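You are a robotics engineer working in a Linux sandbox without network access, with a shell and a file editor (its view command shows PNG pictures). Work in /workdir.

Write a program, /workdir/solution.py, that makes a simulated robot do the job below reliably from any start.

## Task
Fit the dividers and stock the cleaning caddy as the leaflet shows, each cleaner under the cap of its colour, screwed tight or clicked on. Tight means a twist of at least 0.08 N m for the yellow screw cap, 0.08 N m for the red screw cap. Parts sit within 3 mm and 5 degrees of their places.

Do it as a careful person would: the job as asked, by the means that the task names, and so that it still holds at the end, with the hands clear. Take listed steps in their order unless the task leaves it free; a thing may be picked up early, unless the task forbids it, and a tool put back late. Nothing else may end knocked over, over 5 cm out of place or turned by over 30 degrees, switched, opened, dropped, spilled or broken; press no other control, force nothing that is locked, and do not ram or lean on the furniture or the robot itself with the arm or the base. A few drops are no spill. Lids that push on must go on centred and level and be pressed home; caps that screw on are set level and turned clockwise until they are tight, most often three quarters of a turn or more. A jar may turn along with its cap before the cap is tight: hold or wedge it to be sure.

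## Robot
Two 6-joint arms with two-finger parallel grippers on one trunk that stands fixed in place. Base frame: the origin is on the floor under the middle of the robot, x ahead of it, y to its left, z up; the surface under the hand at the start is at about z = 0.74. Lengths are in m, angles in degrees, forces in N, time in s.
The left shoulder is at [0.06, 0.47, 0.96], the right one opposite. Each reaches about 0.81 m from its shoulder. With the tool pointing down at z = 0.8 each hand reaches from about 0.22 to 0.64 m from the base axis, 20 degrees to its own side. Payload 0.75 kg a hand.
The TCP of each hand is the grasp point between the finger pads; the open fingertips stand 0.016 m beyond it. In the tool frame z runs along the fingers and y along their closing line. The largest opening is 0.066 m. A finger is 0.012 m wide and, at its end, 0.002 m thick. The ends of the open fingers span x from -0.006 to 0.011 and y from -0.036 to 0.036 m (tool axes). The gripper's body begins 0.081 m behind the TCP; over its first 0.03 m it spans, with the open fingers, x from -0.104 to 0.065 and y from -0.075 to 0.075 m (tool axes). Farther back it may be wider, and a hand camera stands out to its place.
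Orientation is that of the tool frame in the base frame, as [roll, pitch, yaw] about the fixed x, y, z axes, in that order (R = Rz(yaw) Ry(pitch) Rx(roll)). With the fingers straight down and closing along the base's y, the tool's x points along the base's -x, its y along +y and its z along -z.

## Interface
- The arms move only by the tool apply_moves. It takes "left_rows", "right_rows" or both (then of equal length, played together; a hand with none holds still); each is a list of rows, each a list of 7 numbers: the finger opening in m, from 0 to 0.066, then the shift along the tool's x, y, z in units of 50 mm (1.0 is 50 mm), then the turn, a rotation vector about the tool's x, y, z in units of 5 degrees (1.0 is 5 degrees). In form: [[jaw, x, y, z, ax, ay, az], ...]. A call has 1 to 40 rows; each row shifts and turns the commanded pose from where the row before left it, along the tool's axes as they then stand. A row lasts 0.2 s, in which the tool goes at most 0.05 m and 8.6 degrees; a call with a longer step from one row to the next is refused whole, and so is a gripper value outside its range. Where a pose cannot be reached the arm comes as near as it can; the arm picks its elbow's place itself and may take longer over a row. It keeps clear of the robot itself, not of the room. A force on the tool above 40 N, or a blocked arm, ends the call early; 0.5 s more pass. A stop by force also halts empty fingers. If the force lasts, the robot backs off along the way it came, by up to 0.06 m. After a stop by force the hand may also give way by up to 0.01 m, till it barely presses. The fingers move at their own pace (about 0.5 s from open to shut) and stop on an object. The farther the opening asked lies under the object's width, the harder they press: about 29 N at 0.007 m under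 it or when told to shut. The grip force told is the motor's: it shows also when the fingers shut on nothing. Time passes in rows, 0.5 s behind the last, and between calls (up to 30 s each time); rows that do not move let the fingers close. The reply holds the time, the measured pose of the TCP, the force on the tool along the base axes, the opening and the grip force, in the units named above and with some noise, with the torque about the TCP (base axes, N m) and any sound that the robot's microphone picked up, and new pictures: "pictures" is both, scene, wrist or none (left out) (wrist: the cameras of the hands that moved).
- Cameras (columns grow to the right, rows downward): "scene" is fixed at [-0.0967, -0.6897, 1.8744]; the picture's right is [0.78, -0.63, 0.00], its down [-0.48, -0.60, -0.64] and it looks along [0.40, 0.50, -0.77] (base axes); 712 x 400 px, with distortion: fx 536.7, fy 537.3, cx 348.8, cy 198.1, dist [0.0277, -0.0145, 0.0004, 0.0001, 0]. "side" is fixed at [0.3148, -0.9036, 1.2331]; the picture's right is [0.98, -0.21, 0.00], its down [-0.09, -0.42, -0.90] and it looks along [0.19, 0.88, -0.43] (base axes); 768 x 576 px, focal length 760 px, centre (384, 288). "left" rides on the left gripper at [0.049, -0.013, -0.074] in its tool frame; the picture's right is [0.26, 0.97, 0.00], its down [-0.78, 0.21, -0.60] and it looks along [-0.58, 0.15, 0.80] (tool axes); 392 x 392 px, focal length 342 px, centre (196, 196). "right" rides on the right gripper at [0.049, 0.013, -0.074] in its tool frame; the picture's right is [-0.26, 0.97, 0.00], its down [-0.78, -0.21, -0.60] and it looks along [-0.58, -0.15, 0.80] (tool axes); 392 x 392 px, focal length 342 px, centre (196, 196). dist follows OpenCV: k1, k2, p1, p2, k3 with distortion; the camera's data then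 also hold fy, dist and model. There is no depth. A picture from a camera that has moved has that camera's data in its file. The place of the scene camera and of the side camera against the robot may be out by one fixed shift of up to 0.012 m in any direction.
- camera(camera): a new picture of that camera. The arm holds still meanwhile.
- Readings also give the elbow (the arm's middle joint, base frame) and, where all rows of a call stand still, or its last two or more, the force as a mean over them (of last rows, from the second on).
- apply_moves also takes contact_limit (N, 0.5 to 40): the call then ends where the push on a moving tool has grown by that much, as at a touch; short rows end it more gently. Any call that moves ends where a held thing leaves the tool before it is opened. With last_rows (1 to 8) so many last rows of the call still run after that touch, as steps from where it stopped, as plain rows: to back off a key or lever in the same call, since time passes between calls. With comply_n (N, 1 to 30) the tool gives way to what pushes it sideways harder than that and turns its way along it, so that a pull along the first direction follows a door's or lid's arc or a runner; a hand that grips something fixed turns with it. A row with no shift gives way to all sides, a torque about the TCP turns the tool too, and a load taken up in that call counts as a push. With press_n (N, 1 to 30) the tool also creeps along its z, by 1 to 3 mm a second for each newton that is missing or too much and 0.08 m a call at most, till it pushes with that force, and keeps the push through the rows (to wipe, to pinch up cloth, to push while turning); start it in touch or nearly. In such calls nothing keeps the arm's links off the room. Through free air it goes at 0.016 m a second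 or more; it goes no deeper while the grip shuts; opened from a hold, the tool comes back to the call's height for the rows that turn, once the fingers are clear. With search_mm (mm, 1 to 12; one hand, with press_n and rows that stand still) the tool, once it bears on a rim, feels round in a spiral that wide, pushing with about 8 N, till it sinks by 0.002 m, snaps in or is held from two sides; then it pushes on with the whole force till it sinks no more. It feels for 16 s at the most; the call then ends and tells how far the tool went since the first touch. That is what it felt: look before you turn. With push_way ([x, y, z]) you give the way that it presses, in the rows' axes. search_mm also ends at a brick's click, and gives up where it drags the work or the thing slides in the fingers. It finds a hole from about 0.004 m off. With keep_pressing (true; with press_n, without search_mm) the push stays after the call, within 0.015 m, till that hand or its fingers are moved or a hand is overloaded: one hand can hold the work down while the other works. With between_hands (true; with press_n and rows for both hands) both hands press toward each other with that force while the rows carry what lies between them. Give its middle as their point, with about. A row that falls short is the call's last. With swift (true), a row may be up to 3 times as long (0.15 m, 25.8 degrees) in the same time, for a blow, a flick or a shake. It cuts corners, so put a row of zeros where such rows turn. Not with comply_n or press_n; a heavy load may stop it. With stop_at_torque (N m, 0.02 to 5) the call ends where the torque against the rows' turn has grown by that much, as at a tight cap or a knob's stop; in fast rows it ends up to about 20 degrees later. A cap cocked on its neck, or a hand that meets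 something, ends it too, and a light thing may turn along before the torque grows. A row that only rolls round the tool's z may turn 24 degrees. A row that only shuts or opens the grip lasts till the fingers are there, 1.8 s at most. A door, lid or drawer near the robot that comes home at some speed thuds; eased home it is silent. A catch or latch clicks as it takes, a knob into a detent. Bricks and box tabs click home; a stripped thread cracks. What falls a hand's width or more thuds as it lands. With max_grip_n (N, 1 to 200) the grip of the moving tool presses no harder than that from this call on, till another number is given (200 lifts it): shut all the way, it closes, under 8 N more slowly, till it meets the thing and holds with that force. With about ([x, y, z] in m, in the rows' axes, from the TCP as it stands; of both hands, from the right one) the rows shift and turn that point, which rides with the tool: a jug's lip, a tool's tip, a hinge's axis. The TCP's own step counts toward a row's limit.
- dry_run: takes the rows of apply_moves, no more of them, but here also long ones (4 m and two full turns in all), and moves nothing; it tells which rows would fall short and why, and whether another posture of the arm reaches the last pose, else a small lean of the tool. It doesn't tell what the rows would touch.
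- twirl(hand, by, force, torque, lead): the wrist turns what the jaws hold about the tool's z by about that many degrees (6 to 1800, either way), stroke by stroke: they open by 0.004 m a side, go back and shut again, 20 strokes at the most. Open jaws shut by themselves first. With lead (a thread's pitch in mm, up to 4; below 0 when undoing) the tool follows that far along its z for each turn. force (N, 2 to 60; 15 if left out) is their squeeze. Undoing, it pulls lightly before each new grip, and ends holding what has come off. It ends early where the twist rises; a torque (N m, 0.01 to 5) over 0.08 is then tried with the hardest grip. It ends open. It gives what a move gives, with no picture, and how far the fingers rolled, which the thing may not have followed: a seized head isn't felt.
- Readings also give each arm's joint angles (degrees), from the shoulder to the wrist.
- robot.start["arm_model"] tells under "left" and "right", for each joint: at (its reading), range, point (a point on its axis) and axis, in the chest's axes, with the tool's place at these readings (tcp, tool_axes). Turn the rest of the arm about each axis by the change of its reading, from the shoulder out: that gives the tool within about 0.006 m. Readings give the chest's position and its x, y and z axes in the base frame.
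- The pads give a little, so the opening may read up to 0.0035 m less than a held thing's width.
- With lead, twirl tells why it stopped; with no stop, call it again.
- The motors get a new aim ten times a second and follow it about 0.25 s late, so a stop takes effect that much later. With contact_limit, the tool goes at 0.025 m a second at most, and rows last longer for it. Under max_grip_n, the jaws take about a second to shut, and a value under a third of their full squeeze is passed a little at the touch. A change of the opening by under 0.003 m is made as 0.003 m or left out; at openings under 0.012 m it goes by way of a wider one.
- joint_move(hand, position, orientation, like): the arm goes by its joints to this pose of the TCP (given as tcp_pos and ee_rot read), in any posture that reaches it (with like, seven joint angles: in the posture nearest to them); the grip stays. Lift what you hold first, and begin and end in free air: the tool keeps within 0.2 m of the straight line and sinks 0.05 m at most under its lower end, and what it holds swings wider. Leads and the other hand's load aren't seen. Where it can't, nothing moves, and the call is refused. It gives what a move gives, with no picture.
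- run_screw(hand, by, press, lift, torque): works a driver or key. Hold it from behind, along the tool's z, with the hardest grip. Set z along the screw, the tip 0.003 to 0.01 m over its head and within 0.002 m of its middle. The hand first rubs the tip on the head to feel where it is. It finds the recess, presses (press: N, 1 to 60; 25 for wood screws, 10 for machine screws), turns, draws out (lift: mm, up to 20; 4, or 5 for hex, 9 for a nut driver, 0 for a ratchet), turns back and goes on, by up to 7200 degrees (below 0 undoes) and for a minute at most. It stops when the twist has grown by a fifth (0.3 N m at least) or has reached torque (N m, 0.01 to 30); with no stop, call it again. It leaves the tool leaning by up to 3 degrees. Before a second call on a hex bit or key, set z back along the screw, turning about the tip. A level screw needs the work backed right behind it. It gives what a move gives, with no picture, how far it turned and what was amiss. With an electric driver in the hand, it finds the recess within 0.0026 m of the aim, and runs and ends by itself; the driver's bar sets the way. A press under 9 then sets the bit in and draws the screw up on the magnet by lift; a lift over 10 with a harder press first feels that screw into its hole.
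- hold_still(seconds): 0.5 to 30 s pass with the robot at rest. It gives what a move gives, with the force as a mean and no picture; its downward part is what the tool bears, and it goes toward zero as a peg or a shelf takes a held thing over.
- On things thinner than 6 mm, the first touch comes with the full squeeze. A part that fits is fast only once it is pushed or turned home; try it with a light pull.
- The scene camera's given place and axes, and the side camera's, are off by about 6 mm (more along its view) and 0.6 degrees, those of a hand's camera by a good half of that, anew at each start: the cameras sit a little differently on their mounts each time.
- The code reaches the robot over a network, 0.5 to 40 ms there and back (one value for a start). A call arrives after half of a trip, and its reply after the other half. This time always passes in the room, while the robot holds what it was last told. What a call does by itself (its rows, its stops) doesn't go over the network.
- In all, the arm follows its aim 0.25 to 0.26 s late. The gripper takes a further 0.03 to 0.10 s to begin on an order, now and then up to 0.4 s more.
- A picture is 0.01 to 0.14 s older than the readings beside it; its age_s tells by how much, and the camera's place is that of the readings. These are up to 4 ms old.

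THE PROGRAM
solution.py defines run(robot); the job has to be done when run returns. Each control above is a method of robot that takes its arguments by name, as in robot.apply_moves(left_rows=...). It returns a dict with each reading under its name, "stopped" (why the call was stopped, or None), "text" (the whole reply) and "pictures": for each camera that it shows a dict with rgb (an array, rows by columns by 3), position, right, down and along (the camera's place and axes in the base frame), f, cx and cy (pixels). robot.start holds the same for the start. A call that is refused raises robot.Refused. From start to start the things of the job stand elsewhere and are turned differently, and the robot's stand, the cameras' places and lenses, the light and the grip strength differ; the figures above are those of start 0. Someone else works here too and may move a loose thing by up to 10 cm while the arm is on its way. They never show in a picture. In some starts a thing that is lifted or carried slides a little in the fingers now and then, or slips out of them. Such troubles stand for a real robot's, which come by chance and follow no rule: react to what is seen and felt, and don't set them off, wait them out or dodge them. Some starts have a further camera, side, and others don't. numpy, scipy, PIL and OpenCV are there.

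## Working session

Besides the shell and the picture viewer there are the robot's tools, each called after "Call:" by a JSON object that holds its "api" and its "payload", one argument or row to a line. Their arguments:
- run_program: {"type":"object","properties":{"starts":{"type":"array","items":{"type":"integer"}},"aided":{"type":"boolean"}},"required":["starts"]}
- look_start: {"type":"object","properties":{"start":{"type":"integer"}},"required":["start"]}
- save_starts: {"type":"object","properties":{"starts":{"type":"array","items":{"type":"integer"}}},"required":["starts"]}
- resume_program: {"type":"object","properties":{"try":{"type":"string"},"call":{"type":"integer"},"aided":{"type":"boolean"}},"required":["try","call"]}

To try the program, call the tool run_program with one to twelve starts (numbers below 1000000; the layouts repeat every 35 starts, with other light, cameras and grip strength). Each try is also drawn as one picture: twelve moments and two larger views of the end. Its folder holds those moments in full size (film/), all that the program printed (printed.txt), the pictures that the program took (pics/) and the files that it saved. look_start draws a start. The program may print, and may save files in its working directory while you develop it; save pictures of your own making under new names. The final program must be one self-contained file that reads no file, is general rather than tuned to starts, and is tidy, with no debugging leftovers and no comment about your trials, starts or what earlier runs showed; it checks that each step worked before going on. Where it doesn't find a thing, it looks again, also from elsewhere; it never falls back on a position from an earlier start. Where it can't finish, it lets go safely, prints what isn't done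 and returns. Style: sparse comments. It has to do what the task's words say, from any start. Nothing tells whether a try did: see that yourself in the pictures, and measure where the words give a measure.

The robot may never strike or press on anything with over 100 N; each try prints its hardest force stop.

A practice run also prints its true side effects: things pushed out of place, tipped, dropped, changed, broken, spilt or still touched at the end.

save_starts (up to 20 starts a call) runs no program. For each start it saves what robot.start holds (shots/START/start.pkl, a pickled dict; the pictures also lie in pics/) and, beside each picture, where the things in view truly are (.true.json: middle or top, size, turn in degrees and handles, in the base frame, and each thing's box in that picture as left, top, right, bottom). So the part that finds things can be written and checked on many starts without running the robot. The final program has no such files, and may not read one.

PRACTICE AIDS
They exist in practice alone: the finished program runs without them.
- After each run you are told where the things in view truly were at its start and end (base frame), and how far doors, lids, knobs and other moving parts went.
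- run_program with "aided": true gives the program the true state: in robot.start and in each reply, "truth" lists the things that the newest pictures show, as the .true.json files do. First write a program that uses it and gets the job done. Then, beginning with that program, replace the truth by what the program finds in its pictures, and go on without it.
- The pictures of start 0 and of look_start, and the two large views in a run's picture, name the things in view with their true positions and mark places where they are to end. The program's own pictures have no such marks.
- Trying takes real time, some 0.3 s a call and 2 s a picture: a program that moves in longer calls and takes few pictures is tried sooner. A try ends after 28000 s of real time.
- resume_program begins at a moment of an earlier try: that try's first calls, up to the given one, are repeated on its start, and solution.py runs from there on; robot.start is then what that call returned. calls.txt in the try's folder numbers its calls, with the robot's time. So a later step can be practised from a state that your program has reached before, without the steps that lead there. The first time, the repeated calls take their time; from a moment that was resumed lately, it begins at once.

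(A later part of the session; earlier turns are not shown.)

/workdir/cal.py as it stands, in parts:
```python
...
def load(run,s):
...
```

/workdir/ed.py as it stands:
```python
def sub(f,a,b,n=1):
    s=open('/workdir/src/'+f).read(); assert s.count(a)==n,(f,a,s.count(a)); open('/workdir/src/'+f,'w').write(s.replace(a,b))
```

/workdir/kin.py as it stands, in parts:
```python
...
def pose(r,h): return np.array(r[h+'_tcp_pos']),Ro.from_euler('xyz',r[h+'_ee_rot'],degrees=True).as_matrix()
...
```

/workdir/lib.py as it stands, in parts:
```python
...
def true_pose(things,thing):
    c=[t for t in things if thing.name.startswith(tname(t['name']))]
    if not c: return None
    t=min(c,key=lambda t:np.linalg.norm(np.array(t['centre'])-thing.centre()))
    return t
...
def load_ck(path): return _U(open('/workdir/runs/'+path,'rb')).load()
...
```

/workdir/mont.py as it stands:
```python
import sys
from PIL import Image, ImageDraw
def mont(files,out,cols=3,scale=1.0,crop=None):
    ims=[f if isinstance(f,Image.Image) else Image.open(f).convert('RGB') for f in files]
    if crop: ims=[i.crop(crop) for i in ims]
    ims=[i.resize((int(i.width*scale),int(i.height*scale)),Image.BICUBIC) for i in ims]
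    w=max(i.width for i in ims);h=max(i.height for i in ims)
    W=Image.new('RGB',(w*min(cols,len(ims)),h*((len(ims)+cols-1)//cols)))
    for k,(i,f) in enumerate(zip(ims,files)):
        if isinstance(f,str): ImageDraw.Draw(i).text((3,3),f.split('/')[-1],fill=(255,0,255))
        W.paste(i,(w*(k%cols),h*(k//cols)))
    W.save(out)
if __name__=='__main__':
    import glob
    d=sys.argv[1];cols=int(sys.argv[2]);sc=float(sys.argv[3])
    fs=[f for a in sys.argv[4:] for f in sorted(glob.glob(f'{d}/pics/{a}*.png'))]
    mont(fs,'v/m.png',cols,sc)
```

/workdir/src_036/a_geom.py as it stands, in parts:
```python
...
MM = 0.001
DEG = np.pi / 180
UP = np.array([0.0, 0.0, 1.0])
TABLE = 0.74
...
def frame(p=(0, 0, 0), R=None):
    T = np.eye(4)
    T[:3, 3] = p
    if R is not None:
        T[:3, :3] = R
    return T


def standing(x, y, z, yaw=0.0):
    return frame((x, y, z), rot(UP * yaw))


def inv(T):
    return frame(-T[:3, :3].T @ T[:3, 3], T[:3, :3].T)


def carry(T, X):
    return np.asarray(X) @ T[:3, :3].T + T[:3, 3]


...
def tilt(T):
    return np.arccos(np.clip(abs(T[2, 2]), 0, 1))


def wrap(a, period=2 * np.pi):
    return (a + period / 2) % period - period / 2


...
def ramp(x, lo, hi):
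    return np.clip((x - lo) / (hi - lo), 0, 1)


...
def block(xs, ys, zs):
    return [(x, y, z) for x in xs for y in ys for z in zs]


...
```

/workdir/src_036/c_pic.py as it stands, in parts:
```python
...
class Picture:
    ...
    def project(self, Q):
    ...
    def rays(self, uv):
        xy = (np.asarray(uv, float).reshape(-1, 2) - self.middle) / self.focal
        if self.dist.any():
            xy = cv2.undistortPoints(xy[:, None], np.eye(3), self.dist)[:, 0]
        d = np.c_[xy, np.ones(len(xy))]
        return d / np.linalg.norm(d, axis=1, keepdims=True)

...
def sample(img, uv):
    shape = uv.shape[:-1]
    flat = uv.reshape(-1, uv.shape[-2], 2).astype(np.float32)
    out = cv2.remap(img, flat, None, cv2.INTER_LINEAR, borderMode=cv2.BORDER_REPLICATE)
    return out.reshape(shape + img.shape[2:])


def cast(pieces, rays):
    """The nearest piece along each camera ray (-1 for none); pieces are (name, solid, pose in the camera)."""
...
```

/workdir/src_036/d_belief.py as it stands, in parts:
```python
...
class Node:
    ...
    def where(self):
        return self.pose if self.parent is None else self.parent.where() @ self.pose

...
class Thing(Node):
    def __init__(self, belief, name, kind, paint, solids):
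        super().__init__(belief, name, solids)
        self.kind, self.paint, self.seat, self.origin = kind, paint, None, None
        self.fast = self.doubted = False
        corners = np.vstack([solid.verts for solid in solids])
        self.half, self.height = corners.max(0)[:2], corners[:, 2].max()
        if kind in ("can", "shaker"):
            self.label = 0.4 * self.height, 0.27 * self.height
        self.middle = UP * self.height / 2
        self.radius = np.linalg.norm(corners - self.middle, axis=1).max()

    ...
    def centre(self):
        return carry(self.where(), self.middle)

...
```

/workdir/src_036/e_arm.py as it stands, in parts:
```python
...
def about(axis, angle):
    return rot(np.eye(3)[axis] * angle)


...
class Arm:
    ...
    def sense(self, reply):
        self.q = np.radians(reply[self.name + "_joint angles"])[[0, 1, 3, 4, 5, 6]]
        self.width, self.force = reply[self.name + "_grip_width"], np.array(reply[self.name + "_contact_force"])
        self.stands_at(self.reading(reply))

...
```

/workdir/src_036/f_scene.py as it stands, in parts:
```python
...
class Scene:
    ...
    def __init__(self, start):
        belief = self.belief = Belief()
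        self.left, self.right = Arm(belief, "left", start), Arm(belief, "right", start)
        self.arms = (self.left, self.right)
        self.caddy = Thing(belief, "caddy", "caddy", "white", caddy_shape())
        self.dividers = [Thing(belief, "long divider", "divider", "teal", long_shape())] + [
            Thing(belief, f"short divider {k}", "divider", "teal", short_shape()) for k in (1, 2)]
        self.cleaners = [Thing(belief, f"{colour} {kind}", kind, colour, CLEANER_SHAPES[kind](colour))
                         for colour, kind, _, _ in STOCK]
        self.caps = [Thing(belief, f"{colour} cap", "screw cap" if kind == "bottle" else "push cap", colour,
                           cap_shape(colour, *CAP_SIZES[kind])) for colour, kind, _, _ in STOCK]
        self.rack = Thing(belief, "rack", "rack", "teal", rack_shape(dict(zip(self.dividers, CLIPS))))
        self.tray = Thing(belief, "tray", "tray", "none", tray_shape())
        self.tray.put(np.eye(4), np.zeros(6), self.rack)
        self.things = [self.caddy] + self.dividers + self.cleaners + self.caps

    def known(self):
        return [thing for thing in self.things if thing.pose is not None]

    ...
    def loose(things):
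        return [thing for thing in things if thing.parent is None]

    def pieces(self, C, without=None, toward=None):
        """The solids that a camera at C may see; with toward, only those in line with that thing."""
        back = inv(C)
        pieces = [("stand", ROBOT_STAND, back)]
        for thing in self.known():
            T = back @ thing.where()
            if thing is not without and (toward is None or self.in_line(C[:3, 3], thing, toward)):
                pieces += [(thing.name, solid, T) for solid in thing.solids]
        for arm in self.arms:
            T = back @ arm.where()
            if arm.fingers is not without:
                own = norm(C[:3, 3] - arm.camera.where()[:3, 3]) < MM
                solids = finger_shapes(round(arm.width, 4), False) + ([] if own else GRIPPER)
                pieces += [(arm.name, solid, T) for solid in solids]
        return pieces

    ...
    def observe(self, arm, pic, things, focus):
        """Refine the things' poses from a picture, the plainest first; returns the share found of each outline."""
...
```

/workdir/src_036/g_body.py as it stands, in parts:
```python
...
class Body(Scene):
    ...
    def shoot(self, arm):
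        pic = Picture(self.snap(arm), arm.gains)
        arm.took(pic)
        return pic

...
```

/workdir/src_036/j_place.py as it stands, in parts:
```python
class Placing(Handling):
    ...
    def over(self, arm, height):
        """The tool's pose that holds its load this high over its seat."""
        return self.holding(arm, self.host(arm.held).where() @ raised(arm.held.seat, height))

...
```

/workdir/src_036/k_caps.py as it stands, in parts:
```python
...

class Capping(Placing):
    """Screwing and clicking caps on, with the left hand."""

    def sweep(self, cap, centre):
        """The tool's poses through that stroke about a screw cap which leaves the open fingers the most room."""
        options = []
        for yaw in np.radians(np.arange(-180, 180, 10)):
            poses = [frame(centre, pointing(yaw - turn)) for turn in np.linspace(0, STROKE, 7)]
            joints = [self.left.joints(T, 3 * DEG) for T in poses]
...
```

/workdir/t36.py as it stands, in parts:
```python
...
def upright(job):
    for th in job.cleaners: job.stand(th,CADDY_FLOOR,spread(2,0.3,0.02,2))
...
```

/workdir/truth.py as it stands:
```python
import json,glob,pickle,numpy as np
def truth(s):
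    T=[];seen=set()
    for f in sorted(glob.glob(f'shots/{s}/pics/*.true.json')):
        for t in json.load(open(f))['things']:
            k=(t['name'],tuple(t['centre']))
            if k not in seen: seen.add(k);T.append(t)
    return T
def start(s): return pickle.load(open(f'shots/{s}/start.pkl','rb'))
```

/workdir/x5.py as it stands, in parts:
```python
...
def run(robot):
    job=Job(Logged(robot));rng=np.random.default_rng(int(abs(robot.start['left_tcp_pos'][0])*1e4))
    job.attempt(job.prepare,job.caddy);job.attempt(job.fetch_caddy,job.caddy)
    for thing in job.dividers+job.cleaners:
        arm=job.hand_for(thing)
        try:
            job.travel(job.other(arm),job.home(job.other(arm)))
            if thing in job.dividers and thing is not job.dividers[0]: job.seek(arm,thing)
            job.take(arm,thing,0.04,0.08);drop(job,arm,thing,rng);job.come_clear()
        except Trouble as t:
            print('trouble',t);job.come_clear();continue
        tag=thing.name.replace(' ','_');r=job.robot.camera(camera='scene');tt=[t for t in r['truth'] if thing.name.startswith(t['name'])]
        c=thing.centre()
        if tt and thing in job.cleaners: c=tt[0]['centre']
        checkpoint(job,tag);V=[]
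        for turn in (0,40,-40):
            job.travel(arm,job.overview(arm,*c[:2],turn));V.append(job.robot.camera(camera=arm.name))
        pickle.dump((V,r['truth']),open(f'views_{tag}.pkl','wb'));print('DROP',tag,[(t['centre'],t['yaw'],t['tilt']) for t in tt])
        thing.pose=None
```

```bash
cd /workdir && grep -h "DROP\|trouble\|stopped" runs/039*/printed.txt | cut -c1-170; cat > t50.py <<'E'
from lib import *
from PIL import ImageDraw
ims=[]
for r,t in [('3026','long_divider'),('3010','short_divider_1'),('3010','short_divider_2'),('3042','short_divider_1'),('3010','orange_can'),('3010','purple_shaker'),('3026','red_bottle'),('3042','red_bottle')]:
    try: V,T=pickle.load(open(f'runs/039_start{r}/views_{t}.pkl','rb'))
    except FileNotFoundError: continue
    for v in V[1:]:
        im=Image.fromarray(list(v['pictures'].values())[0]['rgb']);ImageDraw.Draw(im).text((3,3),r+t,fill=(255,0,255));ims.append(im)
mont(ims,'v/m.png',4,0.9)
E
python3 t50.py
```

```text
DROP long_divider [([0.665, 0.167, 0.784], -91.0, 10)]
DROP short_divider_1 [([0.609, 0.18, 0.761], -90.0, 57), ([0.578, 0.169, 0.772], -90.0, 0)]
DROP short_divider_2 [([0.606, 0.18, 0.761], -90.0, 59), ([0.599, 0.191, 0.768], -90.0, 73)]
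DROP yellow_bottle [([0.468, -0.1, 0.796], -23.0, 0)]
DROP blue_can [([0.308, -0.343, 0.803], -92.0, 0)]
trouble the right hand has no way to go
DROP green_shaker [([0.588, -0.455, 0.792], -90.0, 0)]
DROP purple_shaker [([0.477, -0.201, 0.767], -46.0, 90)]
DROP red_bottle [([0.478, -0.404, 0.8], -86.0, 0)]
DROP long_divider [([0.634, 0.174, 0.771], -89.0, 20)]
[71] 111s 4  l [0.6014, 0.1995, 0.7921] w0.0126 g0.0 F[-4.2, 2.0, -0.6] stopped in row 4 (left hand): the force on the tool passed its limit at 40 N (the readings are fro
trouble stopped on the way: stopped in row 4 (left hand): the force on the tool passed its limit at 40 N (the readings are from after the stop); the commanded pose is now
DROP short_divider_2 [([0.588, 0.195, 0.772], -87.0, 0), ([0.549, 0.187, 0.772], -87.0, 0)]
DROP yellow_bottle [([0.495, -0.128, 0.796], -82.0, 0)]
DROP blue_can [([0.318, -0.252, 0.803], -69.0, 0)]
trouble the right hand has no way to go
DROP green_shaker [([0.588, -0.455, 0.792], -90.0, 0)]
DROP purple_shaker [([0.459, -0.159, 0.788], -106.0, 0)]
DROP red_bottle [([0.533, -0.388, 0.771], -89.0, 90)]
DROP long_divider [([0.661, 0.174, 0.772], -88.0, 0)]
DROP short_divider_1 [([0.597, 0.171, 0.768], -89.0, 35), ([0.58, 0.173, 0.772], -89.0, 4)]
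trouble the fingers missed the short divider 2
DROP yellow_bottle [([0.401, -0.125, 0.796], -107.0, 0)]
[134] 180s 3  r [0.4956, -0.2977, 0.8789] w0.0103 g23.0 F[0.3, 0.2, 0.0] stopped in row 3 (right hand): the held thing left the tool; the commanded pose is now the measur
trouble stopped on the way: stopped in row 3 (right hand): the held thing left the tool; the commanded pose is now the measured one
trouble the right hand has no way to go
DROP green_shaker [([0.588, -0.455, 0.792], -90.0, 0)]
DROP purple_shaker [([0.426, -0.173, 0.788], -97.0, 0)]
DROP red_bottle [([0.514, -0.422, 0.771], 69.0, 90)]
```

View /workdir/v/m.png

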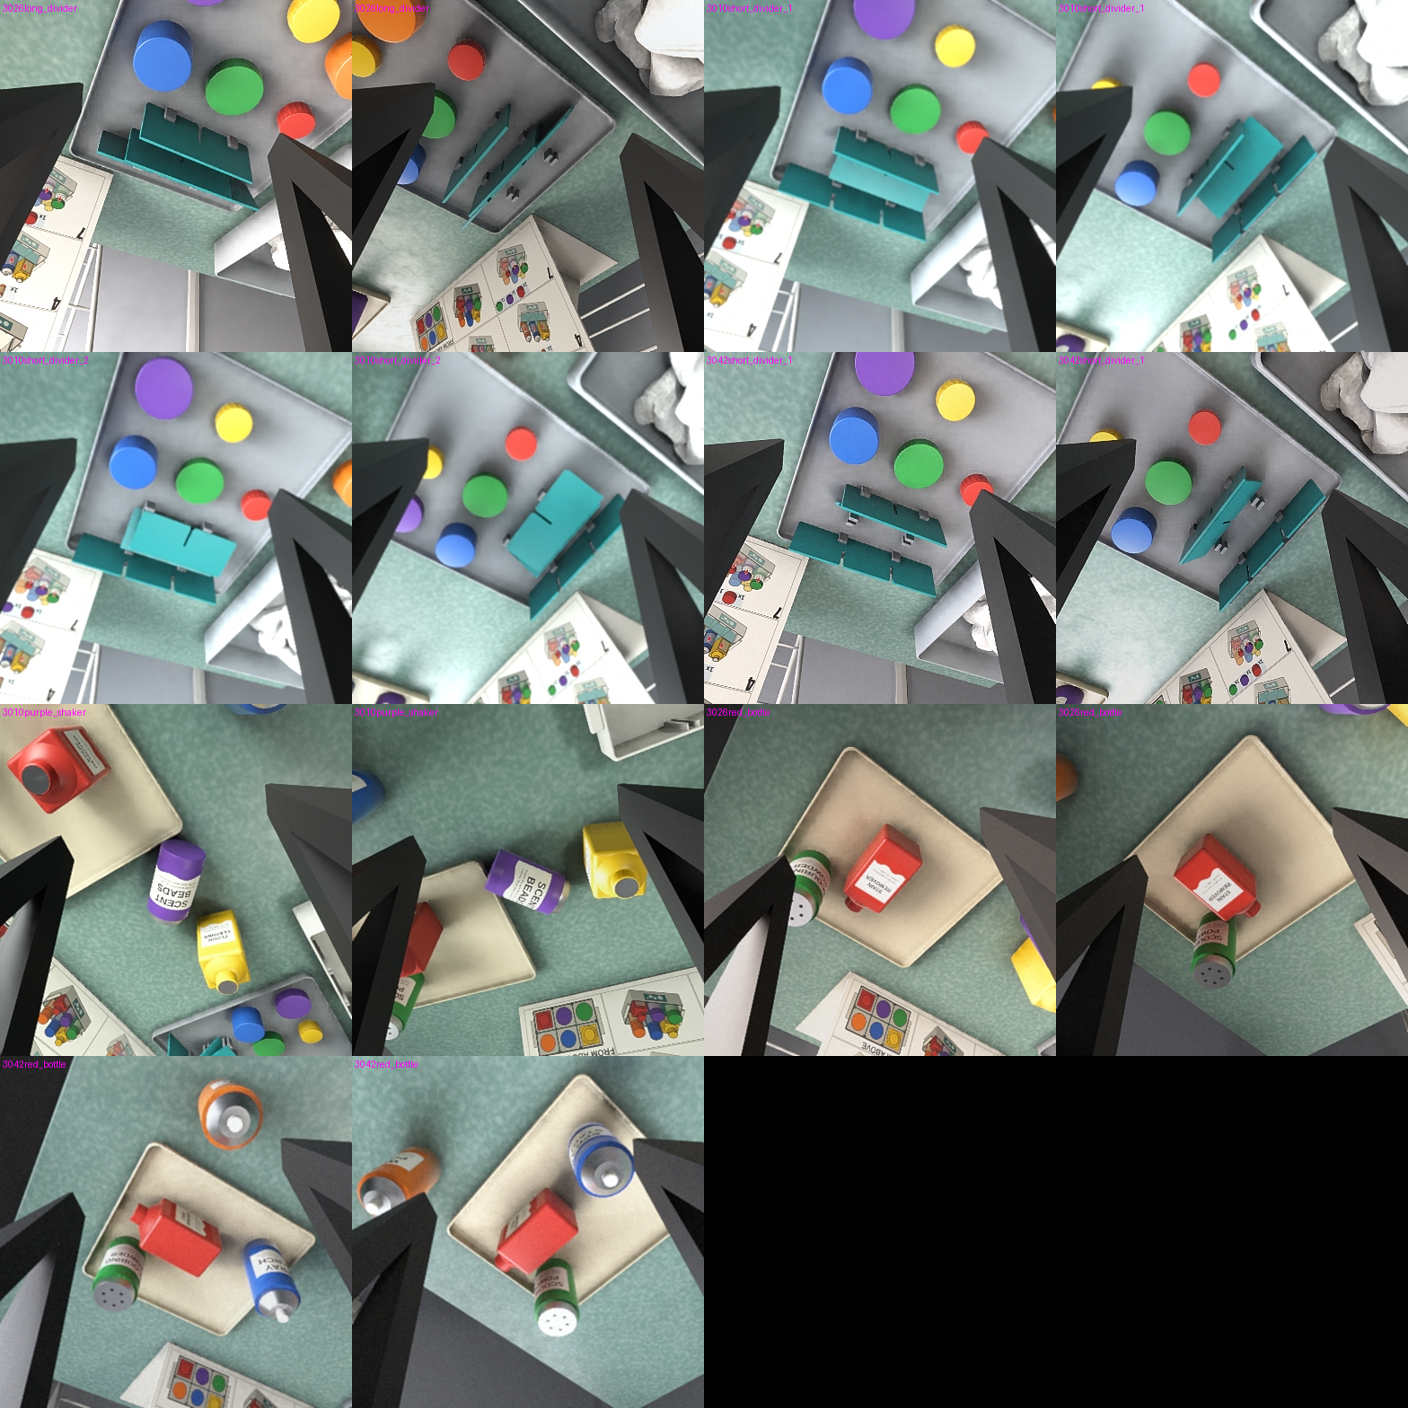

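```bash
cd /workdir
cat > src/jj_retrieve.py <<'E'
View = namedtuple("View", "pic camera rays depths votes")


def covered(view, divider, middles, axes):
    """For each of many poses of a divider, which of a view's rays meet it before anything else."""
    half = np.float32([*divider.half, divider.height / 2])[:, None]
    back = np.float32(axes).transpose(0, 2, 1)
    slope = 1 / (back @ view.rays.T + 1e-12)
    cross, slab = back @ np.float32(middles - view.camera[:3, 3])[..., None] * slope, half * np.abs(slope)
    return (cross - slab).max(1) < np.minimum((cross + slab).min(1), view.depths)


class Retrieving(Placing):
    """Getting a divider back that has slipped out and may have fallen over."""

    def view(self, arm, dividers):
        """Rays in and around a picture's teal, with a vote for each on whether it meets one of these dividers."""
        pic = self.shoot(arm)
        self.observe(arm, pic, [thing for thing in self.known() if thing not in dividers], [self.caddy])
        C, teal = arm.camera.where(), ramp(pic.paint["teal"], 0.15, 0.6)
        uv = np.argwhere(cv2.dilate(np.uint8(cv2.blur(teal, (5, 5)) > 0.7), np.ones((31, 31))))[:, ::-1]
        uv = np.random.default_rng(0).permutation(uv)[:3000]
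        names = [divider.name for divider in dividers]
        pieces = [piece for piece in self.pieces(C) if piece[0] not in names]
        which, depths = cast(pieces, pic.rays(uv))
        votes = (teal - (1 - teal) * (1 - 0.7 * pic.paint["none"]))[uv[:, 1], uv[:, 0]]
        votes[np.array([piece[1].paint for piece in pieces] + ["none"])[which] == "teal"] = 0
        return View(pic, C, np.float32(pic.rays(uv) @ C[:3, :3].T), np.float32(depths + 4 * MM), votes)

    def carve(self, views, divider, start, rounds):
        """The pose of a divider, and the shift of those in the clips, that cover the teal best; with their score."""
        rng, racked = np.random.default_rng(0), self.racked()
        sigmas = np.r_[np.array([20, 15, 15, 6, 6]) * MM, np.array([15, 8, 8, 1.5]) * DEG]
        corners = np.array(block(*[(-h, h) for h in (*divider.half, divider.height / 2)]))
        mean, scatter = np.zeros(9), np.eye(9)
        for _ in range(rounds):
            draws = mean + np.vstack([np.zeros(9), rng.normal(size=(160, 9))]) @ scatter.T
            steps = draws * sigmas
            middles = carry(start, divider.middle + steps[:, :3])
            axes = start[:3, :3] @ Rotation.from_rotvec(steps[:, 5:8]).as_matrix()
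            shifts, turns = np.insert(steps[:, 3:5], 2, 0, 1), Rotation.from_rotvec(steps[:, 8:] * UP).as_matrix()
            poses = [(divider, middles, axes)] + [(d, d.centre() + shifts, turns @ d.pose[:3, :3]) for d in racked]
            scores = sum(np.any([covered(view, *pose) for pose in poses], 0) @ view.votes for view in views)
            scores /= sum(np.maximum(view.votes, 0).sum() for view in views) + 1
            lowest = middles[:, 2] + (axes[:, 2] @ corners.T).min(1)
            scores -= 10 * np.maximum(0, TABLE - lowest) + 0.001 * (draws[:, [3, 4, 8]] ** 2).sum(1)
            order = np.argsort(-scores)
            moves = draws[order[:24]] - mean
            mean, scatter = mean + moves.mean(0), np.linalg.cholesky(moves.T @ moves / 32 + 0.2 * scatter @ scatter.T)
        k = order[0]
        return scores[k], {d: frame(p[k], R[k]) @ frame(-d.middle) for d, p, R in poses}

    def best_carving(self, views, divider):
        few = [View(*view[:2], *(values[::4] for values in view[2:])) for view in views]
        starts = [divider.where() @ frame(divider.middle, about(0, lean * DEG)) @ frame(-divider.middle)
                  for lean in range(-60, 91, 30)]
        rough = sorted((self.carve(few, divider, start, 12) for start in starts), key=lambda found: -found[0])
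        return max((self.carve(views, divider, poses[divider], 20) for _, poses in rough[:2]), key=lambda found: found[0])
E
python3 - <<'E'
from ed import sub
sub('k_caps.py','class Capping(Placing)','class Capping(Retrieving)')
sub('d_belief.py','self.fast = self.doubted = False','self.fast = self.doubted = self.fallen = False')
sub('f_scene.py','''    def pieces(self, C,''','''    def racked(self):
        return [divider for divider in self.loose(self.dividers) if not divider.fallen]

    def pieces(self, C,''')
E
cat > t51.py <<'E'
from lib import *
ims=[]
for r,tag in [('3010','long_divider'),('3026','long_divider'),('3042','long_divider'),('3010','short_divider_1'),('3042','short_divider_1')]:
    n,job=load_ck(f'039_start{r}/ck_{tag}.pkl');V,T=pickle.load(open(f'runs/039_start{r}/views_{tag}.pkl','rb'))
    for t in job.things: t.fallen=False
    d=[t for t in job.dividers if t.name.replace(' ','_')==tag][0];d.fallen=True;arm=job.left
    if job.dividers[0].pose is None:
        t=[t for t in T if t['name']=='long divider'][0];job.dividers[0].pose=standing(*t['centre'][:2],.744,t['yaw']*DEG)
    class R:
        def camera(s,camera): v=V.pop(0);[a.sense(v) for a in job.arms if a.name+'_tcp_pos' in v];return v
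    job.robot=R();t0=time.time();views=[job.view(arm,[d]+job.racked()) for _ in range(3)]
    score,poses=job.best_carving(views,d)
    print(r,tag,'score %.3f'%score,'%.1fs'%(time.time()-t0))
    for k,p in poses.items():
        k.pose=p;t=true_pose(T,k);print('   ',k.name,(k.centre()-t['centre'])/MM,'tilt %.0f / %s'%(tilt(p)/DEG,t['tilt']),'yaw %.0f'%wrap(np.arctan2(p[1,0],p[0,0])/DEG-t['yaw'],180))
E
python3 t51.py
```

```text
3010 long_divider score 0.951 3.1s
    long divider [  4.65   1.34   0.55] tilt 11 / 10 yaw -0
    short divider 1 [  5.36  -2.19   0.63] tilt 0 / 0 yaw -0
    short divider 2 [  5.92   1.34   0.36] tilt 0 / 0 yaw -0
3026 long_divider score 0.765 2.4s
    long divider [ 65.84 -35.56  68.77] tilt 87 / 20 yaw -15
    short divider 1 [  3.04  -2.80  -0.01] tilt 0 / 4 yaw 0
    short divider 2 [  2.38  -3.82   0.12] tilt 1 / 0 yaw 1
3042 long_divider score 0.952 2.8s
    long divider [  8.92   2.65   0.39] tilt 1 / 0 yaw -0
    short divider 1 [  7.96   2.25   0.04] tilt 0 / 0 yaw 0
    short divider 2 [  8.20   2.80   0.12] tilt 0 / 0 yaw 1
3010 short_divider_1 score 0.932 3.0s
    short divider 1 [  3.39   3.22   3.53] tilt 54 / 57 yaw -0
    long divider [  2.81   1.42  -0.05] tilt 0 / 0 yaw 0
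    short divider 2 [  9.71   3.16   0.29] tilt 0 / 0 yaw -0
3042 short_divider_1 score 0.915 3.0s
    short divider 1 [  4.41   3.75   1.86] tilt 36 / 35 yaw -1
    long divider [  6.48   4.56  -0.00] tilt 0 / 0 yaw 0
    short divider 2 [  7.63   4.16  -0.09] tilt 0 / 4 yaw 1
```

```bash
cd /workdir && cat > t52.py <<'E'
exec(open('t51.py').read().replace("[('3010','long_divider'),('3026','long_divider'),('3042','long_divider'),('3010','short_divider_1'),('3042','short_divider_1')]","[('3026','long_divider')]").split("    score,poses")[0])
print([ (k.name,k.centre()*1e3) for k in job.dividers],[(t['centre'],t['tilt']) for t in T if 'divider' in t['name']])
few=[View(*view[:2], *(values[::4] for values in view[2:])) for view in views]
for lean in range(-60,91,30):
    s,p=job.carve(few,d,d.where() @ frame(d.middle, about(0, lean * DEG)) @ frame(-d.middle),12)
    print(lean,'%.3f'%s,[carry(v,k.middle)*1e3 for k,v in p.items()],tilt(p[d])/DEG)
E
python3 t52.py
```

```text
[('long divider', array([651.97, 170.23, 771.95])), ('short divider 1', array([627.86, 168.03, 771.99])), ('short divider 2', array([588.20, 168.01, 772.12]))] [([0.634, 0.174, 0.771], 20), ([0.622, 0.167, 0.772], 4), ([0.583, 0.168, 0.772], 0)]
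-60 0.778 [array([679.18, 145.85, 807.29]), array([625.36, 164.24, 771.99]), array([585.71, 164.22, 772.12])] 43.57243368349105
-30 0.778 [array([692.77, 139.48, 806.17]), array([625.32, 164.17, 771.99]), array([585.66, 164.15, 772.12])] 51.15155453895853
0 0.778 [array([712.29, 202.51, 806.43]), array([625.34, 164.21, 771.99]), array([585.68, 164.19, 772.12])] 44.00303810506725
30 0.777 [array([678.34, 159.36, 824.85]), array([625.37, 164.22, 771.99]), array([585.71, 164.20, 772.12])] 24.567576577733664
60 0.778 [array([701.23, 148.22, 840.32]), array([625.35, 164.24, 771.99]), array([585.69, 164.22, 772.12])] 26.01505221118505
90 0.778 [array([717.30, 150.48, 828.50]), array([625.37, 164.19, 771.99]), array([585.71, 164.17, 772.12])] 86.66616748378685
```

```bash
cd /workdir && cat > t53.py <<'E'
exec(open('t51.py').read().replace("[('3010','long_divider'),('3026','long_divider'),('3042','long_divider'),('3010','short_divider_1'),('3042','short_divider_1')]","[('3026','long_divider')]").split("    score,poses")[0])
# top-down rectification at two levels
ims=[]
for v,z in ((views[2],.754),(views[0],.754),(views[1],.754)):
    xs,ys=np.meshgrid(np.linspace(.78,.48,450),np.linspace(.42,.02,600),indexing='ij')
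    Q=carry(inv(v.camera),np.dstack([xs,ys,xs*0+z]));uv=v.pic.project(Q.reshape(-1,3)).reshape(450,600,2)
    im=sample(v.pic.rgb,uv).copy()
    for k in range(0,600,30): cv2.line(im,(k,0),(k,8 if k%150 else 20),(255,0,255))
    for k in range(0,450,30): cv2.line(im,(0,k),(8 if k%150 else 20,k),(255,0,255))
    ims.append(Image.fromarray(im))
mont(ims[:2],'v/m.png',2)
E
python3 t53.py; sed -n 1,20p src/i_handle.py >/dev/null; grep -n "def \|^class " src/i_handle.py | head -30
```

```text
8:def gripping(cost, point, R, width, opening, pad=PAD):
13:class Handling(Search):
16:    def __init__(self, robot):
20:    def grips(self, arm, thing):
46:    def taking(self, thing, grip):
53:    def hand_room(self, T, jaw, thing):
56:    def squared(self, thing, tool, point):
65:    def choose(self, arm, thing, places, lift, rise):
91:    def reach_for(self, arm, thing, grip):
115:    def pick(self, arm, thing, grip, lift):
138:    def holding(self, arm, pose):
142:    def release(self, arm, parent):
148:    def let_go(self, arm, parent, height=0.05):
154:    def stand(thing, z, sigmas):
157:    def put_back(self, arm):
162:    def lower_back(self, arm):
168:    def press(self, arm, point, forces, sound):
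```

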